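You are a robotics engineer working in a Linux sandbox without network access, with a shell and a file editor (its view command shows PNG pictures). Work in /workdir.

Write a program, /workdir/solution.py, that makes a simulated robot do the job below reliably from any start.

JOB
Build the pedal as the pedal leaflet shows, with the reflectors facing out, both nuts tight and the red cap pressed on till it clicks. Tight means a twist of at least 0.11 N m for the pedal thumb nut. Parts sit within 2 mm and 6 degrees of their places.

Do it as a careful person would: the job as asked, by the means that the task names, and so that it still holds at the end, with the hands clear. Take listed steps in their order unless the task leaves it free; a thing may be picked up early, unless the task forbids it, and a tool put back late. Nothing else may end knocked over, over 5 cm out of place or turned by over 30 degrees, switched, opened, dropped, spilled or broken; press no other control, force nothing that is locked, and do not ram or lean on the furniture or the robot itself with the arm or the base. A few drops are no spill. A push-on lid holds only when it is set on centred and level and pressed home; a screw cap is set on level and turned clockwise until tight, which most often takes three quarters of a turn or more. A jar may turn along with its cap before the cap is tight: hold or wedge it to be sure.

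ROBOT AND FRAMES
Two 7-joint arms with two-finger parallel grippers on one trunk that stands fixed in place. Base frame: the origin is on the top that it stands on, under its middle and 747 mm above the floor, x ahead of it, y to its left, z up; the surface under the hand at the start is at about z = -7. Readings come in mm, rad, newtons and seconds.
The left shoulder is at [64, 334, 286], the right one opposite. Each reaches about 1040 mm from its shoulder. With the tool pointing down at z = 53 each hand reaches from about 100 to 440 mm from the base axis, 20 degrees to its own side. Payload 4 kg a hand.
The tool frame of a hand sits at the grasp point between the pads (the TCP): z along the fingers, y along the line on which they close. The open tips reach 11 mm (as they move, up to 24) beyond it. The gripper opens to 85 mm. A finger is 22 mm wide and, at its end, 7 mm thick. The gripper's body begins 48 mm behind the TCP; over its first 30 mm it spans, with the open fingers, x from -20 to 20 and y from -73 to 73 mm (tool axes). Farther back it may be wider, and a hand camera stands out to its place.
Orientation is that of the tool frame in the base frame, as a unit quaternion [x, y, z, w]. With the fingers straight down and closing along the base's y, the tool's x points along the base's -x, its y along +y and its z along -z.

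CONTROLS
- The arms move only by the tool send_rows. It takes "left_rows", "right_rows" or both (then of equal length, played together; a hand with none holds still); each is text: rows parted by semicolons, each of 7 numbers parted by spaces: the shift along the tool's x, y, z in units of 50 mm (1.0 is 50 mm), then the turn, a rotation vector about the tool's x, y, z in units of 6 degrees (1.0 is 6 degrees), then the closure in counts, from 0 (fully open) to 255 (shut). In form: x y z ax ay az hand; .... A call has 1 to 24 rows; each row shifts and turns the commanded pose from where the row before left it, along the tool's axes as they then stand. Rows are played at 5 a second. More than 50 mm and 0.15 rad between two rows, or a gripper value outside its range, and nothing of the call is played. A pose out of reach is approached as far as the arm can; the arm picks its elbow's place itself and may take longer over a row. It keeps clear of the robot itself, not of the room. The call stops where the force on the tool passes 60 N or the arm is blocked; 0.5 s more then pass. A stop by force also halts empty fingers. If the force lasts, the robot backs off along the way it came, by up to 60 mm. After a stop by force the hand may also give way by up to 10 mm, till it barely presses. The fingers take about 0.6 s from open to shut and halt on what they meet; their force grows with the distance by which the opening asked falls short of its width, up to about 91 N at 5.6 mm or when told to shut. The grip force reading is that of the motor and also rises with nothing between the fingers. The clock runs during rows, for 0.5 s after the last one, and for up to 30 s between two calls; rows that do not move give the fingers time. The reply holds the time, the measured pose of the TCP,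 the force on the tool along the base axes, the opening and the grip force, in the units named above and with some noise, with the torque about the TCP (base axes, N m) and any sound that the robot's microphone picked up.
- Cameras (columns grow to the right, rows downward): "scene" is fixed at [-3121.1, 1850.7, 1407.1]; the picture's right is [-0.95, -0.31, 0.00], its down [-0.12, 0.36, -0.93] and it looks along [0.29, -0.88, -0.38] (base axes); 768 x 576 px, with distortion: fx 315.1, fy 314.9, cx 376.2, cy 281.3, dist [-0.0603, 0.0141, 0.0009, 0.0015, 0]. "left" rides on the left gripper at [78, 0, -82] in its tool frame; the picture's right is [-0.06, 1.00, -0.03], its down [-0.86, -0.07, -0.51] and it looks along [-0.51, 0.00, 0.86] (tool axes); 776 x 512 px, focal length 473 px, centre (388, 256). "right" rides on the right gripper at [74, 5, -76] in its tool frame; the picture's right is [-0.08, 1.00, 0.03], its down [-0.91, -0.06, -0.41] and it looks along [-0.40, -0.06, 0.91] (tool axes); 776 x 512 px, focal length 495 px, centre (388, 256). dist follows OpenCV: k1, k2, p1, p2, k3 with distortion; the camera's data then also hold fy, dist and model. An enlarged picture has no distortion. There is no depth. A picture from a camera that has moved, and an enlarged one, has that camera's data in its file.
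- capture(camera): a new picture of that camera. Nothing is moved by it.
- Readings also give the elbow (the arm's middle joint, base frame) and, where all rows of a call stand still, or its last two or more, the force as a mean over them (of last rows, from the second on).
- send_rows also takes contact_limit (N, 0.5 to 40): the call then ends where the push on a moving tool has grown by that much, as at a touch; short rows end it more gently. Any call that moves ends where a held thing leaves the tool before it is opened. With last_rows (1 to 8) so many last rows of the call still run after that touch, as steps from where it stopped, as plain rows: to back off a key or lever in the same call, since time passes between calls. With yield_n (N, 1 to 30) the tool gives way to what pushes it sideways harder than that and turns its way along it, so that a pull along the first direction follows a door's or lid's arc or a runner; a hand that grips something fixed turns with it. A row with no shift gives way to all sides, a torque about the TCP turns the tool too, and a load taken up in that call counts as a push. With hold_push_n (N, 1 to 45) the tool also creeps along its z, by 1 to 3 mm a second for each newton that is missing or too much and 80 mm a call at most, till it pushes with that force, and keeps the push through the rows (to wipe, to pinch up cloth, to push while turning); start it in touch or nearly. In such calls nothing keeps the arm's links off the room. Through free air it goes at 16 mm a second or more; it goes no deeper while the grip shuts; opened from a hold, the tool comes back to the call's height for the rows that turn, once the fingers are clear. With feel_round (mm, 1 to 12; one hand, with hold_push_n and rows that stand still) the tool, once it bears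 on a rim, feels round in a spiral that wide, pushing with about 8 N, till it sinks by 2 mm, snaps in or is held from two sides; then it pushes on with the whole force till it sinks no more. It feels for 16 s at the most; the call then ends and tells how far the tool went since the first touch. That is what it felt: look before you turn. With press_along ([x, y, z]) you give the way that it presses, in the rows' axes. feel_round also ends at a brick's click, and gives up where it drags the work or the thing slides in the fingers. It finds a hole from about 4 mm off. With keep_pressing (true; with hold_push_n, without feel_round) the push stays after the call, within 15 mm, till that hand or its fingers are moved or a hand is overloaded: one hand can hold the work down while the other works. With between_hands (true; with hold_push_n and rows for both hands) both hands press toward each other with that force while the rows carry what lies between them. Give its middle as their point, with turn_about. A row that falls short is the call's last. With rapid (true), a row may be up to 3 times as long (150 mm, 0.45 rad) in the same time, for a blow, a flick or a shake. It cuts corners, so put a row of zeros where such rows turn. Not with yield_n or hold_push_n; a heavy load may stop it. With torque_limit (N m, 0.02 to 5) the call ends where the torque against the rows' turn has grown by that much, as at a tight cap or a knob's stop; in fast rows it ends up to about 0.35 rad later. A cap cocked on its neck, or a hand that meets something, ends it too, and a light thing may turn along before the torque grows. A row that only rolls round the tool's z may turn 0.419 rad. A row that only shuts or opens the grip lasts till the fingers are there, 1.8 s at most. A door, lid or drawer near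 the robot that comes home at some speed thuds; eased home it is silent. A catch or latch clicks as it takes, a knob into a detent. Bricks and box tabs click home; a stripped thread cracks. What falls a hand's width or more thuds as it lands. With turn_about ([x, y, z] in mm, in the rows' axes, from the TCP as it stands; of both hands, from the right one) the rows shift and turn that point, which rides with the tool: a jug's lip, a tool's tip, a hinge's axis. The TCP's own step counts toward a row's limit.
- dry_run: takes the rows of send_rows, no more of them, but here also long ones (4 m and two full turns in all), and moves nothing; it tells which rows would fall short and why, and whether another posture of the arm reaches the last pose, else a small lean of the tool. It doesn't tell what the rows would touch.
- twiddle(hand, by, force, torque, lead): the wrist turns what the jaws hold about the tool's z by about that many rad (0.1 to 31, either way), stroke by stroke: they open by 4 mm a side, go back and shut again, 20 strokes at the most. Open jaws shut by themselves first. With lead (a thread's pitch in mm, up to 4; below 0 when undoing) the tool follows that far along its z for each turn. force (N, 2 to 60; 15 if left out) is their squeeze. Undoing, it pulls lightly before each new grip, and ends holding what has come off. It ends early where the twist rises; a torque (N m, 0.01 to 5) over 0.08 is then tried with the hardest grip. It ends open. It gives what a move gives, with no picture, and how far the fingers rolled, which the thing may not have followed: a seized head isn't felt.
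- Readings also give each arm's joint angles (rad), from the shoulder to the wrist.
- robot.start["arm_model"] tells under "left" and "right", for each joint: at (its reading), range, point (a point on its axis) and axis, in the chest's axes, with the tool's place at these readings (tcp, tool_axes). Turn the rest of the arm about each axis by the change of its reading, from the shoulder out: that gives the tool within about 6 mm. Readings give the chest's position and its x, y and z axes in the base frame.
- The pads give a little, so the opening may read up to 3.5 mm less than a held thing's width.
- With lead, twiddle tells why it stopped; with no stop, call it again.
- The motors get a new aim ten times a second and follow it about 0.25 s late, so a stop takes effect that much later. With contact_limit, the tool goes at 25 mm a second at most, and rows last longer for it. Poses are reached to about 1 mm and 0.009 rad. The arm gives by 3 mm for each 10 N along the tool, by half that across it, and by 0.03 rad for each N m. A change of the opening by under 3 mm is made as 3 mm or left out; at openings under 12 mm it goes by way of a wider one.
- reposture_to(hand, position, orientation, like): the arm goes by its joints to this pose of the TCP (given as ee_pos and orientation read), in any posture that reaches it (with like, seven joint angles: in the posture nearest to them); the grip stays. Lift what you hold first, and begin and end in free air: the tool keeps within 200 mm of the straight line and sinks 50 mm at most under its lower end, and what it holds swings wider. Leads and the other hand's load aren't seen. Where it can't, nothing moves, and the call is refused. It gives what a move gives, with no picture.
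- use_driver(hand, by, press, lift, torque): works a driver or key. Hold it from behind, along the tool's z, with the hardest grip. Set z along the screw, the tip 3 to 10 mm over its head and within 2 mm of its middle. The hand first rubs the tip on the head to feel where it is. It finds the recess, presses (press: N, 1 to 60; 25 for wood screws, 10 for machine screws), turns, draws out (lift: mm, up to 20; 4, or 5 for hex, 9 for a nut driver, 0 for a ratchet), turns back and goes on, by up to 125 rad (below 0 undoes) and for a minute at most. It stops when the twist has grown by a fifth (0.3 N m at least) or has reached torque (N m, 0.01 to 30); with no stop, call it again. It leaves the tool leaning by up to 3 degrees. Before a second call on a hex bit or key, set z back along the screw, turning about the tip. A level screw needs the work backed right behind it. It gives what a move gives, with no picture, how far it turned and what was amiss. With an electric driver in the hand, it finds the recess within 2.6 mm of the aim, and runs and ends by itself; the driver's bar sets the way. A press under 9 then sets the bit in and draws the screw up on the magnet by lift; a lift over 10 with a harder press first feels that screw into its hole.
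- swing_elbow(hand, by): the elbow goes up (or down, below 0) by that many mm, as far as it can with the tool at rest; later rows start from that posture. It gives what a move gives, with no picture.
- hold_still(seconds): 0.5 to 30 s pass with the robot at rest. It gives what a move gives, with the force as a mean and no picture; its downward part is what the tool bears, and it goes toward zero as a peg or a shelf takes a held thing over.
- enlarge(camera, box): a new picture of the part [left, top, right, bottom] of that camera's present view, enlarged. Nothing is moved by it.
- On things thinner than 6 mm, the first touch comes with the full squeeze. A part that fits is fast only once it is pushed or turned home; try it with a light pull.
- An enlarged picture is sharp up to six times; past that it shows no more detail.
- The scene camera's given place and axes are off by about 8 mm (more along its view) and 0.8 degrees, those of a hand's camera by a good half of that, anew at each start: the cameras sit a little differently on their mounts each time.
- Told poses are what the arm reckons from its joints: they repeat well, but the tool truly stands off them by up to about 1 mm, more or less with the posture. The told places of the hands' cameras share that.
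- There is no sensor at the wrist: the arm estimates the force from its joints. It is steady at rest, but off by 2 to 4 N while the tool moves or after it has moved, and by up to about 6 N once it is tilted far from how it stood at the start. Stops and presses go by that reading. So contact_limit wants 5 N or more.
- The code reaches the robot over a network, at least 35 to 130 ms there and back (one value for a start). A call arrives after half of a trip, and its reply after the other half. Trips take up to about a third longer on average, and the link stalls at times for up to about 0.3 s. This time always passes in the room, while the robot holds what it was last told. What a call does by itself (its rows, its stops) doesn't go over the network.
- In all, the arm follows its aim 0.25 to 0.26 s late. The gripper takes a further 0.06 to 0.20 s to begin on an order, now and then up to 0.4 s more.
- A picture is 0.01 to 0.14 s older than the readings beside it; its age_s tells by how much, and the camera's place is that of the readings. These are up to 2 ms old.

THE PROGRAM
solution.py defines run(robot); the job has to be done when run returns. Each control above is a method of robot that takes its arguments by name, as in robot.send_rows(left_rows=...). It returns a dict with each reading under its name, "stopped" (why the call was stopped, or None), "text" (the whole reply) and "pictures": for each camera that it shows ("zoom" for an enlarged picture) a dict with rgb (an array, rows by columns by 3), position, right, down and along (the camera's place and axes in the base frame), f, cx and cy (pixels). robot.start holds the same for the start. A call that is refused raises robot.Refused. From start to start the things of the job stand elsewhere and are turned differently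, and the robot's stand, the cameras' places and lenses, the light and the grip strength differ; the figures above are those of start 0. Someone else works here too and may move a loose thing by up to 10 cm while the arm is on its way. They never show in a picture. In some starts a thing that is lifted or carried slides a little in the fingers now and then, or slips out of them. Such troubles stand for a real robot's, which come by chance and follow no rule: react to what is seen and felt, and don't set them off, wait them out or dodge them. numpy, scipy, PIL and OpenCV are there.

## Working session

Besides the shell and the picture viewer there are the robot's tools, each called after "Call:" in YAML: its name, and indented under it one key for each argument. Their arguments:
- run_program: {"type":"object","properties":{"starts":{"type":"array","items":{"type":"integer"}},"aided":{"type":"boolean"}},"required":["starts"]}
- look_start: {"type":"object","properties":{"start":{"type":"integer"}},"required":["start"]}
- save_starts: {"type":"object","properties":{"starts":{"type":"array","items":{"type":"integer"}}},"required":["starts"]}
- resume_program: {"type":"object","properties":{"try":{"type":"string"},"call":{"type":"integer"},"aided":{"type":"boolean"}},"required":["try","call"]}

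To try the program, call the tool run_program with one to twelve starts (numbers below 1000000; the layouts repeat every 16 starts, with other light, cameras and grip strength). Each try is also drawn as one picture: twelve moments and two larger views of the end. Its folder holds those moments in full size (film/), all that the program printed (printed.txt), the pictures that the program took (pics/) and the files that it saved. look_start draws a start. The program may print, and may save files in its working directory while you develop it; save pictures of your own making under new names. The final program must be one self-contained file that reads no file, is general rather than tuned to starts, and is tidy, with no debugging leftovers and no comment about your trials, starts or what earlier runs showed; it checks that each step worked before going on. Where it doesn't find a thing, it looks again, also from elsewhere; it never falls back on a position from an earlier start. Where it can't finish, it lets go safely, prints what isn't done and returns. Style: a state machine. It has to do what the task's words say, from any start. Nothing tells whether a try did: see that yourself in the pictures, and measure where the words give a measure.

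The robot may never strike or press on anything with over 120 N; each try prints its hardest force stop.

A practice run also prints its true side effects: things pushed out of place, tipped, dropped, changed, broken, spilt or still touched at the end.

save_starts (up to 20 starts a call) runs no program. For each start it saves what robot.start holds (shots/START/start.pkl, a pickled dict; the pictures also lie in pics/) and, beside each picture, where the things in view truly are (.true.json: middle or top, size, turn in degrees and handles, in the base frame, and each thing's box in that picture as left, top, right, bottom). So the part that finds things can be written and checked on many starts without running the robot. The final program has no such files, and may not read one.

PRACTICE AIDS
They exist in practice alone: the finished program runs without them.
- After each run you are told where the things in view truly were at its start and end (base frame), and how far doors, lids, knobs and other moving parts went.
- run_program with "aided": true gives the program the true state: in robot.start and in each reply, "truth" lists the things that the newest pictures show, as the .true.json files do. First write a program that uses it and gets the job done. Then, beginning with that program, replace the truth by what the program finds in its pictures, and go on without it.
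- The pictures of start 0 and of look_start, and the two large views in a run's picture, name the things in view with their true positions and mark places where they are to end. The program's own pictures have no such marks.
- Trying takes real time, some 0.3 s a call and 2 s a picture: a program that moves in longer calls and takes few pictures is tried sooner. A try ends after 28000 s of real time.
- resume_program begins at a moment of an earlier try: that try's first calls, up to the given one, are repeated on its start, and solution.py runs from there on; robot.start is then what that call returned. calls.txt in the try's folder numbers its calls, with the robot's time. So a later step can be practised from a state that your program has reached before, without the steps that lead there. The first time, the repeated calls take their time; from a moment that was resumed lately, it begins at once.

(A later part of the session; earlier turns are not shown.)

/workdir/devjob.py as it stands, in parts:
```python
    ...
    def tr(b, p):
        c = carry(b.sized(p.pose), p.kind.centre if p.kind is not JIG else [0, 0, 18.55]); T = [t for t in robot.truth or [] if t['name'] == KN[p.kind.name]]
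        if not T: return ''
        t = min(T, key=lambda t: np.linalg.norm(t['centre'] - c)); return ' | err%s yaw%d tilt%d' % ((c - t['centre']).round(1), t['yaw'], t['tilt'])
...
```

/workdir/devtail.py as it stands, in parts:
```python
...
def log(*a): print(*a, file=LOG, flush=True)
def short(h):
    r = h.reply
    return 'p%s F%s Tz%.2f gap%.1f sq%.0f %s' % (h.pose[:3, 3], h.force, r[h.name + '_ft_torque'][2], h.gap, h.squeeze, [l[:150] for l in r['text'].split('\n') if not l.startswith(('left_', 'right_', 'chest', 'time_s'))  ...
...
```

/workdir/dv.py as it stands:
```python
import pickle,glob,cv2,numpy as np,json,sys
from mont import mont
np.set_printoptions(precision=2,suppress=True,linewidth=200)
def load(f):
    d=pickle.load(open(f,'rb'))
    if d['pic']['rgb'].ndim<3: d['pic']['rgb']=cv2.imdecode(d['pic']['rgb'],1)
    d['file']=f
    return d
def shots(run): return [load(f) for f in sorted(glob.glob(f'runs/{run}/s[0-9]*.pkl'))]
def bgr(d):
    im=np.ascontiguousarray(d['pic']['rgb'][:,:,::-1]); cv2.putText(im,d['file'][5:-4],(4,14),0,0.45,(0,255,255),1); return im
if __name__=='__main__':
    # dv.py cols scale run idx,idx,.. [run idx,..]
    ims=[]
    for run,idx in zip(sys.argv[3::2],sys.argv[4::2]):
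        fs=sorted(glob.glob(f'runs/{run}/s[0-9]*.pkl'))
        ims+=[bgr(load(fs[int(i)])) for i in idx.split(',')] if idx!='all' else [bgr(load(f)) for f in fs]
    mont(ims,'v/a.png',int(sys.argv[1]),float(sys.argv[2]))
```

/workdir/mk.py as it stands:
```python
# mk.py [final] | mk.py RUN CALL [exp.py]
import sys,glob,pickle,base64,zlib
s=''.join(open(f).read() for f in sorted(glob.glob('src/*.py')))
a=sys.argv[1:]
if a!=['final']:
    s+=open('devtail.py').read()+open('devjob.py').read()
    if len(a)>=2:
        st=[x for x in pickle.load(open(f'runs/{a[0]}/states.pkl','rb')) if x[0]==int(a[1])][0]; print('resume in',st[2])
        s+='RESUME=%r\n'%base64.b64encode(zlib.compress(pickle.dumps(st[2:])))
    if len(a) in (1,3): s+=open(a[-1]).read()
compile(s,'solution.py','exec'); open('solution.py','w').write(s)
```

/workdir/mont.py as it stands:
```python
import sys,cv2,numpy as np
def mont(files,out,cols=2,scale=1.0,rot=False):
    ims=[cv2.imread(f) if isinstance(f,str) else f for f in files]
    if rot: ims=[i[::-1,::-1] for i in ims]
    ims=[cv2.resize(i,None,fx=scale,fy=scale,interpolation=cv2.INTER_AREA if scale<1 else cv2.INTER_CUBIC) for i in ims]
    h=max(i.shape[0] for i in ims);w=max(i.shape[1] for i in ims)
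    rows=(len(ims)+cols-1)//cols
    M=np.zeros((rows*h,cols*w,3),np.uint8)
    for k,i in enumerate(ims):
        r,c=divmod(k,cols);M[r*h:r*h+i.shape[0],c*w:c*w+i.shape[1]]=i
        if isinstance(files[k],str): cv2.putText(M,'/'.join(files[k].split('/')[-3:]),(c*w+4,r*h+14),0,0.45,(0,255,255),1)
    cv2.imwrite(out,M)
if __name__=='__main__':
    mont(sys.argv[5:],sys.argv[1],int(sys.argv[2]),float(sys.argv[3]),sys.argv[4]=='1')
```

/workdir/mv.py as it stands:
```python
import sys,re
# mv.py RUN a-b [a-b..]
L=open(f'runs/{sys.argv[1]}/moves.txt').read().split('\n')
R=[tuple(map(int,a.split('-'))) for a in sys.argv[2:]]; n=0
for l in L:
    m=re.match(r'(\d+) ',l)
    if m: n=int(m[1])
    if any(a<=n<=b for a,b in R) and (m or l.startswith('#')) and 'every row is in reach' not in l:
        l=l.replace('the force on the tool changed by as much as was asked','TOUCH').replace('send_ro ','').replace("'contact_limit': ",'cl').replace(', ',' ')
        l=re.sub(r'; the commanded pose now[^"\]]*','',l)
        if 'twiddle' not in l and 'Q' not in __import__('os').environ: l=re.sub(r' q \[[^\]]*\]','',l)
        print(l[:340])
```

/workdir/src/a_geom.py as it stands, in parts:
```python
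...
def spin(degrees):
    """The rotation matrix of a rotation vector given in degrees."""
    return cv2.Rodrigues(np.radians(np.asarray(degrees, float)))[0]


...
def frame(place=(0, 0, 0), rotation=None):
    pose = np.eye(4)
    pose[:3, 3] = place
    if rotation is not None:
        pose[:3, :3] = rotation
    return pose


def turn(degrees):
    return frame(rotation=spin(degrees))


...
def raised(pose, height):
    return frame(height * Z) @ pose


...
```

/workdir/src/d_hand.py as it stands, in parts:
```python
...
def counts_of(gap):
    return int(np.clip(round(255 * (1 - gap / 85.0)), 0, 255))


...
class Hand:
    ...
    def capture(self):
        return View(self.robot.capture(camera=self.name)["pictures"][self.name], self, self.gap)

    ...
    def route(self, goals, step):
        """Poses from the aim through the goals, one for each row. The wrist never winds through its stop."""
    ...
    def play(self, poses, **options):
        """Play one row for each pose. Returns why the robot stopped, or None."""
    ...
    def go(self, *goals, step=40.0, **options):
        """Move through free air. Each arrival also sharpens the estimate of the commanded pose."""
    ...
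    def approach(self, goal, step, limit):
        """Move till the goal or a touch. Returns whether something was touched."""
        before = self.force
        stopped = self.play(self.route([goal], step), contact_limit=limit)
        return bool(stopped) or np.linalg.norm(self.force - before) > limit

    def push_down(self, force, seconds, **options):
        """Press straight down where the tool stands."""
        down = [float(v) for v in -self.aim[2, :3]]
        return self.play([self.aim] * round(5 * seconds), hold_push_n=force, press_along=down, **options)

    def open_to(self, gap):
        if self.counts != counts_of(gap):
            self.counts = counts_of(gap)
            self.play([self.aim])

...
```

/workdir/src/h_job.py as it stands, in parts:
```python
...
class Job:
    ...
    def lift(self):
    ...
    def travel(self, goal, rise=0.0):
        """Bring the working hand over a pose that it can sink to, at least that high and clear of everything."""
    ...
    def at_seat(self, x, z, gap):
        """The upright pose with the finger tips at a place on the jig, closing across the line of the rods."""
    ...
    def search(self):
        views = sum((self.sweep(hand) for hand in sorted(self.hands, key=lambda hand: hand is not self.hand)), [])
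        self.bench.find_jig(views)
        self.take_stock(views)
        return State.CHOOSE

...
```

```bash
cd /workdir && python3 mv.py 019_start1 115-121 141-170 185-190 228-246; grep -n "find_on_jig\|find_in_hand" runs/019_start1/log.txt | head -16 | cut -c1-190; python3 dv.py 3 0.55 019_start1 31,35,36,37,48,49
```

```text
115 enlarge pic 30
# INSERT
116 t192 r 3 197  [216.0 -50.0 183.0] F [0.4 -0.9 -2.7] g 22.8 19.5 
117 t194 r 11 197 {cl7} [215.7 -50.2 171.7] F [-1.2 -0.1 -2.4] g 22.8 19.0 
118 t198 r 17 197 {cl10} [215.5 -50.2 114.9] F [-0.1 0.6 -1.4] g 22.8 19.2 ["stopped in row 17 (right hand): TOUCH"]
119 t202 r 5 197 {'hold_push_n': 12 'press_along': [0.504068371422376 0.036751737913544524 0.8628814441694336] 'feel_round': 3} [215.2 -48.2 108.5] F [-0.2 0.1 -1.8] g 22.4 18.3 ['the right tool went since the first touch: [-0.2 1.8 -6.2]' 'stopped in row 5 (right hand): it sank and bears again or is held from two sides; the commanded pos
120 t202 r 1 161  [215.1 -48.2 108.5] F [-0.7 0.0 -2.4] g 31.5 0.0 
121 t204 r 5 161  [215.0 -48.3 163.3] F [-0.8 -0.3 -2.7] g 31.5 0.1 
# CHECK
141 enlarge pic 34
# INSERT
142 t238 l 3 214  [215.8 -65.3 144.7] F [0.8 0.8 1.0] g 17.5 18.2 
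143 t241 l 11 214 {cl7} [215.8 -65.2 133.7] F [1.0 -0.6 -0.6] g 17.5 18.2 
144 t242 l 2 214 {cl10} [215.8 -65.6 130.6] F [-0.8 0.8 2.4] g 17.5 18.2 
145 t243 l 1 178  [215.7 -65.7 129.3] F [-0.5 -0.1 0.5] g 25.5 0.1 
146 t244 l 4 178  [215.7 -65.5 161.7] F [-1.5 0.6 -2.1] g 25.5 0.1 
# CHECK
147 t245 l 1 75  [215.7 -65.5 161.6] F [-1.7 0.5 -2.2] g 60.8 0.2 
149 t247 l 7 75  [215.4 -66.0 161.7] F [0.2 -0.4 -0.8] g 60.8 0.2 
150 enlarge pic 35
# PRESS
152 t250 l 7 75  [215.7 -65.8 161.6] F [-0.6 1.5 -1.1] g 60.8 0.1 
153 t251 l 1 216  [215.7 -65.7 161.5] F [-0.6 1.5 -1.0] g 13.3 0.1 
154 t253 l 9 216 {cl7} [215.0 -65.0 137.1] F [-0.7 1.5 1.0] g 13.3 0.1 ["stopped in row 9 (left hand): TOUCH"]
155 t257 l 15 216 {'hold_push_n': 20 'press_along': [0.0013774187413035427 0.001451495039891088 0.9999979979378759]} [217.5 -65.0 135.6] F [0.4 7.0 20.5] g 14.1 3.2 
156 t258 l 3 216  [216.3 -65.6 153.1] F [-1.0 0.8 -1.1] g 13.3 0.0 
157 t259 l 2 216  [217.3 -64.9 161.9] F [-1.0 1.1 -0.8] g 13.3 0.1 
# CHECK
158 t260 l 1 75  [217.3 -64.9 161.7] F [-1.0 1.1 -0.7] g 60.4 0.0 
160 t262 l 7 75  [215.8 -65.3 162.0] F [-1.2 -0.1 -1.2] g 60.4 0.1 
161 enlarge pic 36
# PRESS
163 t265 l 7 75  [215.3 -65.8 162.0] F [-0.7 0.8 0.4] g 60.4 0.1 
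164 t266 l 1 216  [215.3 -65.9 162.0] F [-0.6 0.7 0.3] g 13.3 0.0 
165 t268 l 9 216 {cl7} [214.9 -65.5 136.7] F [-1.2 0.6 1.0] g 13.3 0.0 ["stopped in row 9 (left hand): TOUCH"]
166 t272 l 15 216 {'hold_push_n': 45 'press_along': [0.001449497024532487 -0.0013775219998660463 0.9999980006937591]} [217.6 -66.0 135.1] F [-0.3 11.8 46.0] g 14.1 14.0 
167 t274 l 3 216  [217.7 -65.7 135.6] F [-0.1 1.0 -0.6] g 14.1 0.0 ['stopped in row 2 (left hand): the held thing left the tool; the commanded pose is now the measured one']
# RECOVER
168 t275 l 1 183  [217.4 -65.6 136.9] F [0.5 0.7 -0.5] g 23.9 0.0 
169 t276 l 3 183  [216.9 -66.1 162.5] F [-0.6 -0.6 -3.4] g 23.9 0.0 
# CHECK
170 t277 l 1 75  [216.8 -66.1 162.4] F [-0.7 -0.5 -3.4] g 60.0 0.0 
185 enlarge pic 40
# INSERT
186 t292 l 3 214  [218.6 -66.1 147.5] F [1.1 0.0 -1.2] g 16.7 16.9 
187 t295 l 12 214 {cl7} [217.9 -66.8 138.1] F [-0.2 2.0 3.2] g 16.7 17.4 
188 t296 l 2 214 {cl10} [217.8 -66.9 137.6] F [-0.7 0.2 0.7] g 16.7 17.4 ["stopped in row 2 (left hand): TOUCH"]
189 t305 l 5 214 {'hold_push_n': 12 'press_along': [-0.012448767572010376 -0.06816725144210725 0.997596237972441] 'feel_round': 3} [216.8 -66.6 138.0] F [2.0 0.0 -0.6] g 16.7 17.5 ['the left tool went since the first touch: [-0.9 0.2 0.5]' 'stopped in row 5 (left hand): it sank and bears again or is held from two sides; the commanded pose
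# RECOVER
190 t307 l 6 214 {cl15} [215.9 -67.3 163.7] F [-0.7 0.7 -0.7] g 16.7 18.0 
# CARRY
228 enlarge pic 47
# INSERT
229 t372 r 3 214  [214.9 -66.2 145.5] F [-1.0 -0.8 1.9] g 17.5 17.8 
230 t376 r 12 214 {cl7} [215.7 -65.3 136.5] F [-1.6 -1.3 2.0] g 17.5 17.2 ["stopped in row 12 (right hand): TOUCH"]
231 t377 r 2 214 {cl10} [215.5 -65.3 135.7] F [-1.3 -1.2 2.2] g 17.5 18.6 ["stopped in row 2 (right hand): TOUCH"]
232 t380 r 5 214 {'hold_push_n': 12 'press_along': [-0.0 -0.0 1.0] 'feel_round': 3} [215.5 -65.6 130.3] F [-1.0 0.0 1.0] g 17.5 18.1 ['the right tool went since the first touch: [0.1 -0.5 -5.6]' 'stopped in row 5 (right hand): it sank and bears again or is held from two sides; the commanded pose is now the measured one']
233 t381 r 1 178  [215.4 -65.6 130.2] F [-0.7 0.2 -0.1] g 25.5 0.0 
234 t382 r 4 178  [215.4 -65.4 161.9] F [-0.1 -0.9 0.4] g 25.5 0.1 
# CHECK
235 t384 r 1 75  [215.4 -65.4 161.8] F [-0.1 -1.0 0.3] g 59.7 0.0 
237 t386 r 7 75  [215.5 -65.6 162.0] F [1.0 -0.6 0.4] g 59.7 0.1 
238 enlarge pic 48
# PRESS
240 t388 r 7 75  [215.6 -65.4 162.0] F [-1.0 -0.9 -0.1] g 59.7 0.1 
241 t389 r 1 216  [215.6 -65.4 161.9] F [-1.0 -0.9 -0.1] g 13.3 0.0 
242 t392 r 9 216 {cl7} [215.4 -65.2 135.2] F [-1.7 -0.7 0.5] g 13.3 0.1 ["stopped in row 9 (right hand): TOUCH"]
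243 t395 r 15 216 {'hold_push_n': 45 'press_along': [-0.0 -0.0 1.0]} [215.5 -64.5 129.8] F [-3.6 -8.2 44.7] g 14.1 2.6 
244 t397 r 4 216  [214.8 -65.6 146.2] F [-0.4 -1.2 -1.2] g 13.3 0.1 
245 t398 r 3 216  [215.7 -64.3 162.5] F [-0.1 -1.0 -0.1] g 13.3 0.2 
# CHECK
246 t399 r 1 75  [215.7 -64.4 162.3] F [-0.1 -1.0 0.0] g 59.7 0.2 
23:    find_in_hand #22 0.0s bearing m0.92 d[0.16 0.02 0.09] r[-0.05  0.21  0.  ] | err[-0.5  0.5 -0.2] yaw-108 tilt0 sz0.003
27:    find_on_jig #23 0.4s lower bearing m0.67 [ 0.18  0.11 -0.07] yaw0.0 tilt[ 0.1 -0.4] | err[-1.2  0.2 -0.3] yaw-115 tilt0
44:    find_in_hand #30 0.0s barrel m0.67 d[ 0.15 -1.78 -0.16] r[-2.44  0.19  0.01] | err[-0.   0.9  0.7] yaw-49 tilt3 sz-0.000
48:    find_on_jig #31 0.4s barrel m0.71 [-0.12 -0.76  0.71] yaw-0.0 tilt[0.  0.1] | err[1.1 0.1 0.2] yaw-50 tilt0
56:    find_in_hand #34 0.0s bearing m0.88 d[ 0.15 -0.    0.09] r[-0.02  0.09 -0.  ] | err[-0.3 -0.1 -0.3] yaw-96 tilt0 sz0.002
60:    find_on_jig #35 0.1s upper bearing m0.83 [-0.35 -0.42  4.48] yaw0.0 tilt[ 0.8 -2.7] | err[-0.7  0.8 -1.3] yaw-97 tilt6
65:    find_on_jig #36 0.1s upper bearing m0.82 [0.67 0.47 6.63] yaw0.0 tilt[ 1.  -2.8] | err[ 0.  -0.6  0.9] yaw-98 tilt6
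72:    find_on_jig #37 0.1s upper bearing m0.76 [0.26 0.12 5.41] yaw0.0 tilt[ 1.1 -3.1] | err[-0.3  0.6  0.7] yaw-98 tilt7
79:    find_in_hand #40 0.0s bearing m0.80 d[-0.08 -0.08  1.5 ] r[ 3.79 -0.56  0.  ] | err[ 0.2 -0.   0.2] yaw-112 tilt6 sz-0.005
85:    find_in_hand #41 0.0s bearing m0.81 d[-0.32  0.07 -0.2 ] r[1.12 0.14 0.  ] | err[-0.2  0.4 -0.2] yaw-111 tilt4 sz-0.005
90:    find_in_hand #42 0.0s bearing m0.92 d[-0.06 -0.02 -0.06] r[ 1.13 -0.56 -0.  ] | err[-0.3  0.4  0. ] yaw-110 tilt4 sz0.003
99:    find_in_hand #47 0.0s bearing m0.88 d[0.23 0.12 0.2 ] r[-0.09 -0.16 -0.  ] | err[-0.1 -0.  -0.1] yaw-35 tilt0 sz-0.001
103:    find_on_jig #48 0.1s upper bearing m0.88 [-0.62  0.66  6.59] yaw-0.0 tilt[-1.2 -0.8] | err[0.8 0.2 0.8] yaw-34 tilt2
108:    find_on_jig #49 0.1s upper bearing m0.84 [ 0.09 -0.18  0.44] yaw-0.0 tilt[0.6 0.2] | err[ 0.  -0.5 -0.3] yaw-34 tilt4
116:    find_in_hand #52 0.0s tread block m0.63 d[0.18 0.29 0.37] r[0.1  0.04 0.52] | err[0.  0.9 0.4] yaw-87 tilt0 sz-0.019
120:    find_on_jig #53 1.6s first tread block m0.69 [ 0.11 -0.09 -0.44] yaw1.2 tilt[-0.1  0.2] | err[-0.4 -0.3 -0.9] yaw-86 tilt0
```

View /workdir/v/a.png

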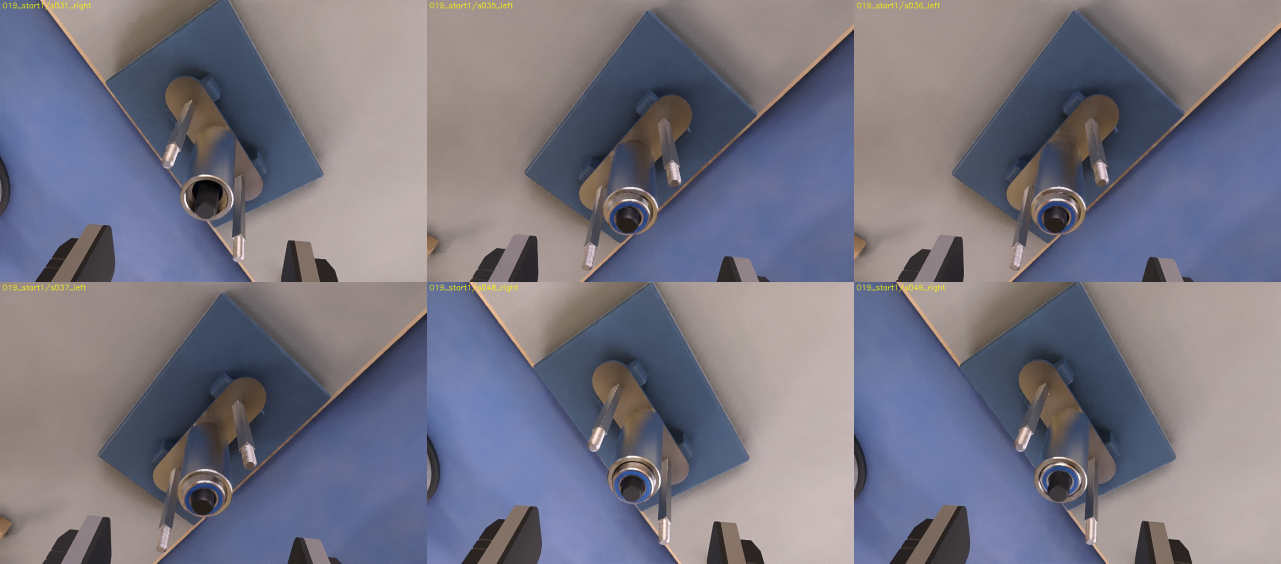

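```bash
cd /workdir && cat > tr.py <<'E'
# tr.py RUN regex [a-b]: truth of things near the jig over the pictures
import sys,glob,pickle,re,numpy as np
a,b=map(int,sys.argv[3].split('-')) if len(sys.argv)>3 else (0,999); last=None
for f in sorted(glob.glob(f'runs/{sys.argv[1]}/s[0-9]*.pkl'))[a:b+1]:
    T=pickle.load(open(f,'rb'))['truth'] or []
    s=[(t['name'].split()[-1],[int(v) for v in t['centre']],int(t['tilt'])) for t in T if re.search(sys.argv[2],t['name']) and t['centre'][2]>40]
    if s and s!=last: print(f.split('/')[-1][1:4],*s); last=s
E
python3 tr.py 019_start1 'bearing|barrel|plate' 30-99 | cut -c1-170 | awk 'NR<9||NR>15'; echo; python3 tr.py 019_start0 'bearing|barrel|plate' 22-75 | cut -c1-170; python3 dv.py 3 0.55 019_start0 23,31,35,43,45,49
```

```text
030 ('bearing', [217, -66, 50], 0) ('barrel', [213, -66, 167], 3)
031 ('bearing', [216, -66, 50], 0) ('barrel', [215, -66, 77], 0)
032 ('bearing', [216, -66, 50], 0)
034 ('bearing', [216, -66, 50], 0) ('bearing', [217, -66, 141], 0) ('barrel', [215, -66, 77], 0)
035 ('bearing', [216, -66, 50], 0) ('bearing', [216, -66, 109], 6) ('barrel', [215, -66, 77], 0)
036 ('bearing', [216, -66, 50], 0) ('bearing', [216, -66, 109], 6) ('barrel', [215, -67, 77], 0)
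037 ('bearing', [216, -66, 50], 0) ('bearing', [216, -67, 108], 7) ('barrel', [215, -67, 77], 0)
040 ('bearing', [216, -66, 50], 0) ('bearing', [216, -66, 139], 6) ('barrel', [215, -66, 107], 2)
052 ('bearing', [215, -65, 50], 0) ('bearing', [215, -65, 104], 4) ('barrel', [215, -65, 77], 0)
054 ('bearing', [215, -65, 50], 0) ('bearing', [215, -65, 104], 4)
056 ('bearing', [215, -65, 50], 0) ('bearing', [215, -65, 104], 4) ('barrel', [215, -65, 77], 0)
058 ('bearing', [215, -65, 50], 0) ('bearing', [215, -65, 104], 4)
060 ('bearing', [215, -65, 50], 0) ('bearing', [215, -65, 104], 4) ('barrel', [215, -65, 77], 0)
062 ('bearing', [215, -65, 50], 0) ('bearing', [215, -65, 104], 4)
064 ('bearing', [215, -65, 50], 0) ('bearing', [215, -65, 104], 4) ('barrel', [215, -65, 77], 0)
066 ('bearing', [215, -65, 50], 0) ('bearing', [215, -65, 104], 4)
068 ('bearing', [215, -65, 50], 0) ('bearing', [215, -65, 104], 4) ('barrel', [215, -65, 77], 0) ('plate', [216, -66, 142], 1)
069 ('bearing', [215, -65, 50], 0) ('bearing', [215, -65, 104], 4) ('barrel', [215, -65, 77], 0) ('plate', [215, -66, 108], 1)
070 ('bearing', [215, -65, 50], 0) ('bearing', [215, -65, 104], 4) ('plate', [215, -66, 108], 1)
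073 ('bearing', [215, -65, 50], 0) ('bearing', [215, -65, 103], 1) ('barrel', [215, -65, 76], 0) ('plate', [215, -66, 108], 0)
074 ('bearing', [215, -65, 50], 0) ('bearing', [215, -65, 103], 1) ('plate', [215, -66, 108], 0)
077 ('bearing', [215, -64, 50], 0) ('bearing', [215, -64, 103], 0) ('barrel', [215, -64, 76], 0) ('plate', [215, -64, 108], 0)
078 ('bearing', [215, -64, 50], 0) ('bearing', [215, -64, 103], 0) ('plate', [215, -64, 108], 0)
081 ('bearing', [215, -64, 50], 0) ('bearing', [215, -64, 103], 0) ('barrel', [215, -64, 76], 0) ('plate', [215, -65, 108], 0)

022 ('bearing', [205, -107, 145], 0)
023 ('bearing', [206, -106, 49], 0)
028 ('bearing', [206, -106, 49], 0) ('barrel', [207, -106, 173], 1)
029 ('bearing', [205, -106, 138], 6) ('barrel', [205, -107, 172], 1)
030 ('barrel', [205, -108, 173], 1)
031 ('barrel', [204, -106, 169], 1)
032 ('barrel', [299, 2, 41], 0)
036 ('barrel', [205, -107, 173], 1)
037 ('barrel', [205, -107, 175], 0)
038 ('barrel', [206, -105, 174], 1)
039 ('barrel', [203, -108, 171], 1)
044 ('barrel', [207, -106, 173], 0)
045 ('barrel', [206, -106, 80], 0)
048 ('bearing', [205, -107, 144], 0) ('barrel', [206, -106, 80], 0)
049 ('bearing', [206, -106, 108], 0) ('barrel', [206, -106, 80], 0)
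050 ('bearing', [206, -106, 108], 0)
052 ('bearing', [206, -106, 108], 0) ('barrel', [206, -106, 80], 0)
054 ('bearing', [206, -106, 108], 0)
056 ('bearing', [206, -106, 108], 0) ('barrel', [206, -106, 80], 0)
058 ('bearing', [206, -106, 108], 0)
060 ('bearing', [206, -106, 108], 0) ('barrel', [206, -106, 80], 0)
062 ('bearing', [206, -106, 108], 0)
064 ('bearing', [206, -106, 108], 0) ('barrel', [206, -106, 80], 0)
066 ('bearing', [206, -106, 108], 0)
068 ('bearing', [206, -106, 108], 0) ('barrel', [206, -106, 80], 0) ('plate', [206, -106, 143], 0)
069 ('bearing', [206, -106, 108], 0) ('barrel', [206, -106, 80], 0) ('plate', [206, -106, 113], 0)
070 ('bearing', [206, -106, 105], 0) ('barrel', [206, -106, 77], 0) ('plate', [206, -106, 110], 0)
071 ('bearing', [206, -106, 105], 0)
073 ('bearing', [206, -106, 105], 0) ('barrel', [206, -106, 77], 0) ('plate', [206, -106, 110], 0)
075 ('bearing', [206, -106, 105], 0)
```

```bash
cd /workdir && cat > e1.py <<'E'
def experiment(job, robot):
    hand, home, s = job.hand, job.grasp.goal, job.bench.scale
    seat = job.bench.seat(job.step)
    def tip(): return (hand.pose @ job.held)[:3, 3] - seat[:3, 3]
    def tru():
        hand.capture(); return [(t['name'][6:], t['centre'], t['tilt']) for t in robot.truth if t['name'] in ('pedal bearing', 'pedal barrel', 'pedal spindle in its jig') and t['centre'][2] > 40]
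    hand.go(raised(home, 80), step=10); hand.approach(raised(home, 12), 4, 8)
    for k in range(36):
        o = 0.3 * np.sqrt(k) * spin(137.5 * k * Z) @ X; at = frame(o) @ home
        hand.play([raised(hand.aim, home[2, 3] + 9 - hand.aim[2, 3]), raised(at, 9), raised(at, 9)])
        st = hand.play(hand.route([raised(at, 2.5)], 1.5), contact_limit=6)
        log('tap', o[:2], tip(), hand.force, bool(st))
    hand.go(raised(home, 12), step=4); log(tru())
    for k in range(6):
        o = 1.2 * spin(60 * k * Z) @ X; at = frame(o) @ home
        hand.go(raised(at, 10), step=4); hand.approach(raised(at, 2.5), 1.5, 6); log('touch', o[:2], tip(), hand.force)
        if tip()[2] > 5:
            for radii in (np.linspace(0.2, 1.2, 16), np.linspace(1.2, 2.2, 16), np.linspace(2.2, 0, 24)):
                c = raised(at, hand.aim[2, 3] - home[2, 3])
                hand.play([frame(r * spin(45 * i * Z) @ X) @ c for i, r in enumerate(radii)], hold_push_n=5)
                log('   spiral', tip(), hand.force, hand.reply['stopped'])
                if tip()[2] < 3: break
        hand.go(raised(home, hand.aim[2, 3] - home[2, 3] + 1), raised(home, 14), step=3); log(tru())
E
python3 mk.py 019_start0 105 e1.py
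```

```text
resume in insert
```

Call:
resume_program:
  try: "019_start0"
  call: 105
  aided: true

```text
start 0: the program ran to its end; ended at 346 s after 104 calls; force stops 0; side effects: pd barrel is still touched; picture: runs/020_start0/film.png
truly, at the start (base frame, mm): pedal barrel middle [321.0, -398.0, 37.0], turned -140.0 degrees; rubber tread block middle [228.0, 134.0, 37.0], turned -39.0 degrees; pedal end plate middle [345.0, -324.0, 18.0], turned -96.0 degrees; pedal thumb nut middle [390.0, -350.0, 12.0], turned 82.0 degrees; pedal leaflet middle [570.0, -291.0, 117.0], turned -88.0 degrees; cassette leaflet middle [552.0, 156.0, 117.0], turned -85.0 degrees; pedal board middle [260.0, -101.0, 7.0], turned -85.0 degrees; pedal spindle in its jig middle [206.0, -106.0, 64.0], turned -85.0 degrees
truly, at the end (base frame, mm): pedal bearing middle [200.0, -266.0, 16.0], turned -102.0 degrees; pedal bearing middle [206.0, -107.0, 59.0], turned -108.0 degrees; pedal barrel middle [206.0, -108.0, 92.0], turned -29.0 degrees; rubber tread block middle [228.0, 133.0, 37.0], turned -39.0 degrees; rubber tread block middle [279.0, -200.0, 37.0], turned 116.0 degrees; pedal end plate middle [345.0, -324.0, 18.0], turned -96.0 degrees; pedal thumb nut middle [390.0, -350.0, 12.0], turned 82.0 degrees; dust cap middle [169.0, -206.0, 12.0], turned 16.0 degrees; pedal spindle in its jig middle [206.0, -107.0, 64.0], turned -85.0 degrees; pedal board middle [260.0, -101.0, 7.0], turned -85.0 degrees; pedal leaflet middle [570.0, -291.0, 117.0], turned -88.0 degrees; cassette board middle [392.0, -89.0, -227.0], turned -85.0 degrees; cassette leaflet middle [552.0, 156.0, 117.0], turned -85.0 degrees
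```

```bash
cd /workdir; cat runs/020*/log.txt | cut -c1-200
```

```text
tap [0. 0.] [-0.13  0.37  5.68] [0.7 0.5 1.4] True
tap [-0.22  0.2 ] [-0.73  0.36  5.78] [ 1.5 -0.5  0.8] True
tap [ 0.04 -0.42] [-0.23 -0.05  5.58] [0.9 1.2 2.1] True
tap [0.32 0.41] [-0.12  0.19  5.78] [ 0.  -0.4  3.1] True
tap [-0.59 -0.1 ] [-0.22 -0.12  5.78] [0.3 1.5 2.9] True
tap [ 0.57 -0.36] [ 0.26 -0.14  5.68] [-0.5  1.7  1.5] True
tap [-0.19  0.71] [ 0.36 -0.23  5.68] [ 0.3 -0.8  2.6] True
tap [-0.37 -0.7 ] [-0.02 -0.03  5.48] [0.4 0.3 2.3] True
tap [0.8  0.29] [ 0.19 -0.04  5.48] [0.6 0.3 0.6] True
tap [-0.83  0.34] [-0.35  0.29  5.58] [ 0.2 -0.5  3.4] True
tap [ 0.4  -0.86] [-0.02 -0.25  5.68] [-0.2 -1.   3. ] True
tap [0.3  0.95] [-0.02  0.15  5.58] [-0.2  0.1  0.3] True
tap [-0.9  -0.52] [-0.44 -0.1   5.58] [0.6 0.5 0.8] True
tap [ 1.06 -0.23] [ 0.19 -0.26  5.48] [-0.9 -1.6  3.4] True
tap [-0.64  0.92] [-0.14  0.2   5.58] [-0.9  1.   2.7] True
tap [-0.15 -1.15] [-0.23  0.05  5.28] [0.4 1.3 1.9] True
tap [0.92 0.77] [ 0.48 -0.05  5.28] [ 0.1 -0.8  1.9] True
tap [-1.24  0.05] [-0.27  0.19  5.08] [0.4 0.1 2.1] True
tap [ 0.9 -0.9] [-0.17 -0.46  5.18] [-0.3  1.3  1.4] True
tap [-0.06  1.31] [0.27 0.47 4.98] [ 0.2 -1.6  3.1] True
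tap [-0.86 -1.03] [-0.26 -0.02  4.88] [-0.8  0.   2.4] True
tap [1.36 0.18] [-0.11 -0.34  5.08] [-1.   0.1  2.5] True
tap [-1.15  0.81] [-0.42 -0.12  4.98] [ 1.  -0.6  2.9] True
tap [ 0.31 -1.4 ] [-0.52 -0.33  5.08] [-0.7  0.   0.4] True
tap [0.73 1.27] [0.28 0.37 5.08] [-0.7 -0.8  2.1] True
tap [-1.43 -0.45] [-0.24 -0.12  4.88] [ 1.  -0.1  1.6] True
tap [ 1.39 -0.65] [ 0.18 -0.27  5.09] [-1.1  1.3  2.4] True
tap [-0.6   1.44] [-0.14  0.5   4.98] [ 1.5 -2.1  1.5] True
tap [-0.54 -1.49] [-0.13 -0.04  5.08] [-0.8  0.2  1.3] True
tap [1.43 0.75] [0.17 0.25 5.18] [ 1.8 -0.4  2.7] True
tap [-1.59  0.43] [-0.42  0.2   4.87] [ 2.  -0.3  1.5] True
tap [ 0.9  -1.41] [ 0.17 -0.29  5.09] [-0.9 -0.6  3.2] True
tap [0.29 1.67] [0.17 0.22 4.98] [0.4 0.4 1.8] True
tap [-1.37 -1.05] [-0.53  0.08  4.98] [0.7 0.9 2.2] True
tap [ 1.74 -0.15] [ 0.38 -0.45  4.88] [-2.5  0.5  4.3] True
tap [-1.2   1.31] [-0.22  0.19  4.88] [ 2.  -0.5  2.3] True
[('bearing', [205.0, -106.0, 56.0], 1), ('barrel', [206.0, -107.0, 89.0], 1), ('spindle in its jig', [205.0, -106.0, 64.0], 0)]
touch [1.2 0. ] [0.38 0.35 4.98] [-1.3  0.4  2.6]
[('bearing', [206.0, -107.0, 58.0], 1), ('barrel', [206.0, -107.0, 91.0], 1), ('spindle in its jig', [205.0, -106.0, 64.0], 0)]
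touch [0.6  1.04] [0.18 0.51 4.97] [ 0.  -1.9  2.1]
[('bearing', [206.0, -106.0, 58.0], 1), ('barrel', [206.0, -107.0, 91.0], 1), ('spindle in its jig', [205.0, -106.0, 64.0], 0)]
touch [-0.6   1.04] [0.25 0.7  4.98] [ 0.8 -0.1  1.3]
[('bearing', [205.0, -106.0, 58.0], 1), ('barrel', [206.0, -106.0, 91.0], 1), ('spindle in its jig', [205.0, -106.0, 64.0], 0)]
touch [-1.2  0. ] [-0.14  0.48  4.98] [1.2 1.1 3.8]
[('bearing', [205.0, -106.0, 58.0], 0), ('barrel', [205.0, -107.0, 91.0], 0), ('spindle in its jig', [205.0, -106.0, 64.0], 0)]
touch [-0.6  -1.04] [-0.15 -0.05  4.98] [0.5 1.4 3.4]
[('bearing', [205.0, -107.0, 58.0], 1), ('barrel', [205.0, -107.0, 91.0], 1), ('spindle in its jig', [205.0, -106.0, 64.0], 0)]
touch [ 0.6  -1.04] [-0.11 -0.55  5.08] [-0.5  3.4  2.6]
   spiral [ 0.21 -1.14  4.98] [-2.1  3.3  7.6] None
   spiral [ 0.57 -1.44  4.98] [-6.2  6.2  4.7] None
   spiral [ 0.98 -1.64  4.88] [-5.4  6.8  4.6] None
[('bearing', [206.0, -107.0, 59.0], 1), ('barrel', [206.0, -108.0, 92.0], 1), ('spindle in its jig', [206.0, -107.0, 64.0], 0)]
```

```bash
cd /workdir && cat > e2.py <<'E'
def experiment(job, robot):
    step, s = job.step, job.bench.scale
    gap = 9.74 * s + 1.2
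    goal = job.at_seat(0, 63, gap); hand = job.hand
    def tru():
        hand.capture(); return [(t['name'][6:], t['centre'], t['yaw'], t['tilt']) for t in robot.truth if t['name'] in ('pedal bearing', 'pedal barrel', 'pedal spindle in its jig') and t['centre'][2] > 40]
    job.travel(goal, 20); hand.open_to(gap); log(goal[:3, 3], tru())
    hand.approach(goal, 4, 7); log(short(hand))
    hand.push_down(20, 2); log(short(hand), tru())
    hand.push_down(45, 3); log(short(hand), tru())
    c = hand.aim
    hand.play([c @ turn(a * Z) for a in 16 * np.sin(np.linspace(0, 2 * np.pi, 20))], hold_push_n=45); log(short(hand), tru())
    hand.play([raised(hand.aim, 15), raised(hand.aim, 30)]); log(short(hand), tru())
E
python3 mk.py 019_start1 150 e2.py
```

```text
resume in press
```

Call:
resume_program:
  try: "019_start1"
  call: 150
  aided: true

```text
start 1: the program ran to its end; ended at 265 s after 13 calls; force stops 0; side effects: pd frame is still touched; picture: runs/021_start1/film.png
truly, at the start (base frame, mm): pedal thumb nut middle [418.0, -186.0, 4.0], turned 86.0 degrees; cassette leaflet middle [569.0, 182.0, 124.0], turned -87.0 degrees; pedal leaflet middle [559.0, -255.0, 124.0], turned -87.0 degrees; pedal board middle [268.0, -63.0, 10.0], turned -87.0 degrees; pedal spindle in its jig middle [216.0, -66.0, 64.0], turned -87.0 degrees; bicycle bell middle [759.0, -33.0, 46.0], turned -18.0 degrees
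truly, at the end (base frame, mm): pedal bearing middle [216.0, -65.0, 111.0], turned -99.0 degrees; pedal barrel middle [215.0, -65.0, 79.0], turned -52.0 degrees; rubber tread block middle [193.0, 167.0, 38.0], turned 2.0 degrees; rubber tread block middle [96.0, 83.0, 27.0], turned -98.0 degrees; pedal end plate middle [341.0, -272.0, 21.0], turned 99.0 degrees; pedal thumb nut middle [418.0, -186.0, 4.0], turned 86.0 degrees; dust cap middle [161.0, -346.0, 4.0], turned 159.0 degrees; pedal spindle in its jig middle [216.0, -65.0, 67.0], turned -88.0 degrees; pedal board middle [268.0, -64.0, 10.0], turned -87.0 degrees; hub in its jig middle [353.0, -59.0, -156.0], turned -87.0 degrees; pedal leaflet middle [559.0, -255.0, 124.0], turned -87.0 degrees; cassette board middle [400.0, -57.0, -223.0], turned -87.0 degrees; twenty-eight tooth sprocket middle [467.0, 55.0, -170.0], turned -87.0 degrees; cassette leaflet middle [569.0, 182.0, 124.0], turned -87.0 degrees
```

```bash
cd /workdir; cat runs/021*/log.txt | cut -c1-400
```

```text
[215.9  -65.53 129.65] [('bearing', [216.0, -66.0, 109.0], -97.0, 6), ('barrel', [215.0, -66.0, 77.0], -50.0, 0), ('spindle in its jig', [216.0, -66.0, 64.0], -87.0, 0)]
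p[215.7 -65.2 136.7] F[-0.2  1.4  1.1] Tz0.03 gap9.9 sq0 ["stopped in row 8 (left hand): the force on the tool changed by as much as was asked; the commanded pose now lies on the row's line, as far along as th"]
p[216.5 -65.3 136. ] F[-0.3  7.  20.3] Tz0.03 gap10.3 sq2  [('bearing', [216.0, -66.0, 109.0], -97.0, 6), ('barrel', [215.0, -66.0, 76.0], -50.0, 0), ('spindle in its jig', [216.0, -66.0, 64.0], -87.0, 0)]
p[217.1 -65.6 135.6] F[-1. 13. 46.] Tz-0.02 gap12.2 sq10  [('bearing', [216.0, -67.0, 108.0], -98.0, 7), ('barrel', [215.0, -67.0, 76.0], -50.0, 0), ('spindle in its jig', [216.0, -66.0, 64.0], -87.0, 0)]
p[215.9 -67.  135.8] F[-1.4 11.7 46.4] Tz0.09 gap9.1 sq19  [('bearing', [216.0, -67.0, 108.0], -99.0, 6), ('barrel', [215.0, -67.0, 76.0], -51.0, 0), ('spindle in its jig', [216.0, -67.0, 64.0], -87.0, 0)]
p[215.7 -65.  139.1] F[ -0.4   1.1 -16.9] Tz-0.14 gap9.1 sq18  [('bearing', [216.0, -65.0, 111.0], -99.0, 6), ('barrel', [215.0, -65.0, 79.0], -52.0, 0), ('spindle in its jig', [216.0, -65.0, 67.0], -88.0, 0)]
```

```bash
cd /workdir && cat > e2.py <<'E'
def experiment(job, robot):
    step, s = job.step, job.bench.scale
    def tru():
        job.hand.capture(); return [(t['name'][6:], t['centre'], t['yaw'], t['tilt']) for t in robot.truth if t['name'] in ('pedal bearing', 'pedal barrel', 'pedal spindle in its jig') and t['centre'][2] > 40]
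    def jiggle():
        width = 24.9 * s; goal = job.at_seat(0, 54, width); hand = job.hand
        job.travel(goal, 20); hand.open_to(width + 12); hand.approach(goal, 5, 8); hand.open_to(width - 4); log('grip', short(hand), tru())
        t = np.linspace(0, 1, 24)
        hand.play([frame(1.6 * min(1, 5 * u, 3 * (1 - u)) * spin(900 * u * Z) @ X) @ goal @ turn(16 * np.sin(2 * np.pi * u) * Z) for u in t]); log('jiggled', short(hand), tru())
        hand.open_to(width + 12); job.lift(); log(tru())
    def press():
        goal = job.at_seat(0, 63, 13); hand = job.hand
        job.travel(goal, 20); hand.open_to(13)
        hand.approach(goal, 4, 7); log('touch', short(hand))
        hand.push_down(20, 2); log(short(hand), tru())
        hand.push_down(45, 2); log(short(hand), tru())
        hand.counts = counts_of(23); hand.play([raised(hand.aim, 3)]); job.lift()
    if FIRST: press()
    jiggle(); press()
FIRST = False
E
python3 mk.py 019_start1 150 e2.py
```

```text
resume in press
```

Call:
resume_program:
  try: "019_start1"
  call: 150
  aided: true

```text
start 1: the program crashed; ended at 275 s after 21 calls; force stops 0; side effects: none; picture: runs/022_start1/film.png
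truly, at the start (base frame, mm): pedal thumb nut middle [418.0, -186.0, 4.0], turned 86.0 degrees; cassette leaflet middle [569.0, 182.0, 124.0], turned -87.0 degrees; pedal leaflet middle [559.0, -255.0, 124.0], turned -87.0 degrees; pedal board middle [268.0, -63.0, 10.0], turned -87.0 degrees; pedal spindle in its jig middle [216.0, -66.0, 64.0], turned -87.0 degrees; bicycle bell middle [759.0, -33.0, 46.0], turned -18.0 degrees
truly, at the end (base frame, mm): pedal bearing middle [216.0, -66.0, 104.0], turned -99.0 degrees; pedal barrel middle [216.0, -66.0, 77.0], turned -51.0 degrees; rubber tread block middle [193.0, 167.0, 38.0], turned 2.0 degrees; rubber tread block middle [96.0, 83.0, 27.0], turned -98.0 degrees; pedal end plate middle [341.0, -272.0, 21.0], turned 99.0 degrees; pedal thumb nut middle [418.0, -186.0, 4.0], turned 86.0 degrees; dust cap middle [161.0, -346.0, 4.0], turned 159.0 degrees; pedal spindle in its jig middle [216.0, -66.0, 64.0], turned -87.0 degrees; pedal board middle [268.0, -64.0, 10.0], turned -87.0 degrees; hub in its jig middle [353.0, -59.0, -156.0], turned -87.0 degrees; pedal leaflet middle [559.0, -255.0, 124.0], turned -87.0 degrees; cassette board middle [400.0, -57.0, -223.0], turned -87.0 degrees; twenty-eight tooth sprocket middle [467.0, 55.0, -170.0], turned -87.0 degrees; cassette leaflet middle [569.0, 182.0, 124.0], turned -87.0 degrees
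Traceback (most recent call last):
  File "solution.py", line 2022, in run
    if 'experiment' in globals(): name = experiment(job, robot)
                                         ~~~~~~~~~~^^^^^^^^^^^^
  File "solution.py", line 2047, in experiment
    jiggle(); press()
              ~~~~~^^
  File "solution.py", line 2045, in press
    hand.counts = counts_of(23); hand.play([raised(hand.aim, 3)]); job.lift()
                                                                   ~~~~~~~~^^
  File "solution.py", line 1533, in lift
    hand.go(clear, step=15)
    ~~~~~~~^^^^^^^^^^^^^^^^
  File "solution.py", line 781, in go
    raise Trouble(f"the {self.name} arm was stopped on its way: {stopped}")
<run_path>.Trouble: the left arm was stopped on its way: stopped in row 3 (left hand): the held thing left the tool; the commanded pose is now the measured one
```

```bash
cd /workdir; cat runs/022*/log.txt | cut -c1-300; sed -i 's/FIRST = False/FIRST = True/' e2.py; python3 mk.py 019_start1 150 e2.py
```

```text
grip p[215.7 -65.3 120.7] F[-0.6  1.3  0. ] Tz0.14 gap22.4 sq18  [('bearing', [217.0, -66.0, 109.0], -98.0, 6), ('barrel', [216.0, -66.0, 77.0], -51.0, 0), ('spindle in its jig', [216.0, -66.0, 64.0], -87.0, 0)]
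jiggled p[215.7 -65.2 120.7] F[-1.4  0.1 -0.2] Tz-0.02 gap22.4 sq18  [('bearing', [217.0, -66.0, 109.0], -98.0, 5), ('barrel', [216.0, -66.0, 77.0], -50.0, 0), ('spindle in its jig', [216.0, -66.0, 64.0], -87.0, 0)]
[('bearing', [216.0, -66.0, 109.0], -98.0, 6), ('barrel', [216.0, -66.0, 77.0], -50.0, 0), ('spindle in its jig', [216.0, -66.0, 64.0], -87.0, 0)]
touch p[216.1 -65.4 136.5] F[-0.2  0.4  1. ] Tz0.02 gap12.9 sq0 ["stopped in row 9 (left hand): the force on the tool changed by as much as was asked; the commanded pose now lies on the row's line, as far along as th"]
p[217.6 -65.4 135.8] F[ 1.4  5.1 19.8] Tz0.04 gap13.3 sq2  [('bearing', [216.0, -66.0, 109.0], -98.0, 6), ('barrel', [216.0, -66.0, 77.0], -50.0, 0), ('spindle in its jig', [216.0, -66.0, 64.0], -87.0, 0)]
p[215.7 -66.3 130.5] F[-1.8 12.2 44.8] Tz0.07 gap11.0 sq2  [('bearing', [216.0, -67.0, 104.0], -99.0, 0), ('barrel', [216.0, -67.0, 76.0], -50.0, 0), ('spindle in its jig', [216.0, -66.0, 64.0], -87.0, 0)]
Traceback (most recent call last):
  File "solution.py", line 2022, in run
    if 'experiment' in globals(): name = experiment(job, robot)
                                         ~~~~~~~~~~^^^^^^^^^^^^
  File "solution.py", line 2047, in experiment
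    jiggle(); press()
              ~~~~~^^
  File "solution.py", line 2045, in press
    hand.counts = counts_of(23); hand.play([raised(hand.aim, 3)]); job.lift()
                                                                   ~~~~~~~~^^
  File "solution.py", line 1533, in lift
    hand.go(clear, step=15)
    ~~~~~~~^^^^^^^^^^^^^^^^
  File "solution.py", line 781, in go
    raise Trouble(f"the {self.name} arm was stopped on its way: {stopped}")
<run_path>.Trouble: the left arm was stopped on its way: stopped in row 3 (left hand): the held thing left the tool; the commanded pose is now the measured one

resume in press
```

Call:
resume_program:
  try: "019_start1"
  call: 150
  aided: true

```text
start 1: the program crashed; ended at 261 s after 10 calls; force stops 0; side effects: none; picture: runs/023_start1/film.png
truly, at the start (base frame, mm): pedal thumb nut middle [418.0, -186.0, 4.0], turned 86.0 degrees; cassette leaflet middle [569.0, 182.0, 124.0], turned -87.0 degrees; pedal leaflet middle [559.0, -255.0, 124.0], turned -87.0 degrees; pedal board middle [268.0, -63.0, 10.0], turned -87.0 degrees; pedal spindle in its jig middle [216.0, -66.0, 64.0], turned -87.0 degrees; bicycle bell middle [759.0, -33.0, 46.0], turned -18.0 degrees
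truly, at the end (base frame, mm): pedal bearing middle [216.0, -67.0, 108.0], turned -99.0 degrees; pedal barrel middle [216.0, -67.0, 77.0], turned -51.0 degrees; rubber tread block middle [193.0, 167.0, 38.0], turned 2.0 degrees; rubber tread block middle [96.0, 83.0, 27.0], turned -98.0 degrees; pedal end plate middle [341.0, -272.0, 21.0], turned 99.0 degrees; pedal thumb nut middle [418.0, -186.0, 4.0], turned 86.0 degrees; dust cap middle [161.0, -346.0, 4.0], turned 159.0 degrees; pedal spindle in its jig middle [216.0, -66.0, 64.0], turned -87.0 degrees; pedal board middle [268.0, -64.0, 10.0], turned -87.0 degrees; hub in its jig middle [353.0, -59.0, -156.0], turned -87.0 degrees; pedal leaflet middle [559.0, -255.0, 124.0], turned -87.0 degrees; cassette board middle [400.0, -57.0, -223.0], turned -87.0 degrees; twenty-eight tooth sprocket middle [467.0, 55.0, -170.0], turned -87.0 degrees; cassette leaflet middle [569.0, 182.0, 124.0], turned -87.0 degrees
Traceback (most recent call last):
  File "solution.py", line 2022, in run
    if 'experiment' in globals(): name = experiment(job, robot)
                                         ~~~~~~~~~~^^^^^^^^^^^^
  File "solution.py", line 2046, in experiment
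    if FIRST: press()
              ~~~~~^^
  File "solution.py", line 2045, in press
    hand.counts = counts_of(23); hand.play([raised(hand.aim, 3)]); job.lift()
                                                                   ~~~~~~~~^^
  File "solution.py", line 1533, in lift
    hand.go(clear, step=15)
    ~~~~~~~^^^^^^^^^^^^^^^^
  File "solution.py", line 781, in go
    raise Trouble(f"the {self.name} arm was stopped on its way: {stopped}")
<run_path>.Trouble: the left arm was stopped on its way: stopped in row 3 (left hand): the held thing left the tool; the commanded pose is now the measured one
```

```bash
cd /workdir; cat runs/023*/log.txt | cut -c1-300
```

```text
touch p[215.8 -65.  136.7] F[-1.3  2.9  1. ] Tz0.10 gap13.3 sq0 ["stopped in row 8 (left hand): the force on the tool changed by as much as was asked; the commanded pose now lies on the row's line, as far along as th"]
p[217.8 -65.1 135.5] F[ 0.   8.3 21.2] Tz0.09 gap14.1 sq4  [('bearing', [216.0, -66.0, 109.0], -98.0, 7), ('barrel', [215.0, -66.0, 76.0], -50.0, 0), ('spindle in its jig', [216.0, -66.0, 64.0], -87.0, 0)]
p[217.7 -65.7 134.8] F[ 0.3 12.9 44. ] Tz0.07 gap14.4 sq14  [('bearing', [216.0, -66.0, 108.0], -98.0, 8), ('barrel', [215.0, -67.0, 76.0], -51.0, 0), ('spindle in its jig', [216.0, -66.0, 64.0], -87.0, 0)]
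Traceback (most recent call last):
  File "solution.py", line 2022, in run
    if 'experiment' in globals(): name = experiment(job, robot)
                                         ~~~~~~~~~~^^^^^^^^^^^^
  File "solution.py", line 2046, in experiment
    if FIRST: press()
              ~~~~~^^
  File "solution.py", line 2045, in press
    hand.counts = counts_of(23); hand.play([raised(hand.aim, 3)]); job.lift()
                                                                   ~~~~~~~~^^
  File "solution.py", line 1533, in lift
    hand.go(clear, step=15)
    ~~~~~~~^^^^^^^^^^^^^^^^
  File "solution.py", line 781, in go
    raise Trouble(f"the {self.name} arm was stopped on its way: {stopped}")
<run_path>.Trouble: the left arm was stopped on its way: stopped in row 3 (left hand): the held thing left the tool; the commanded pose is now the measured one
```

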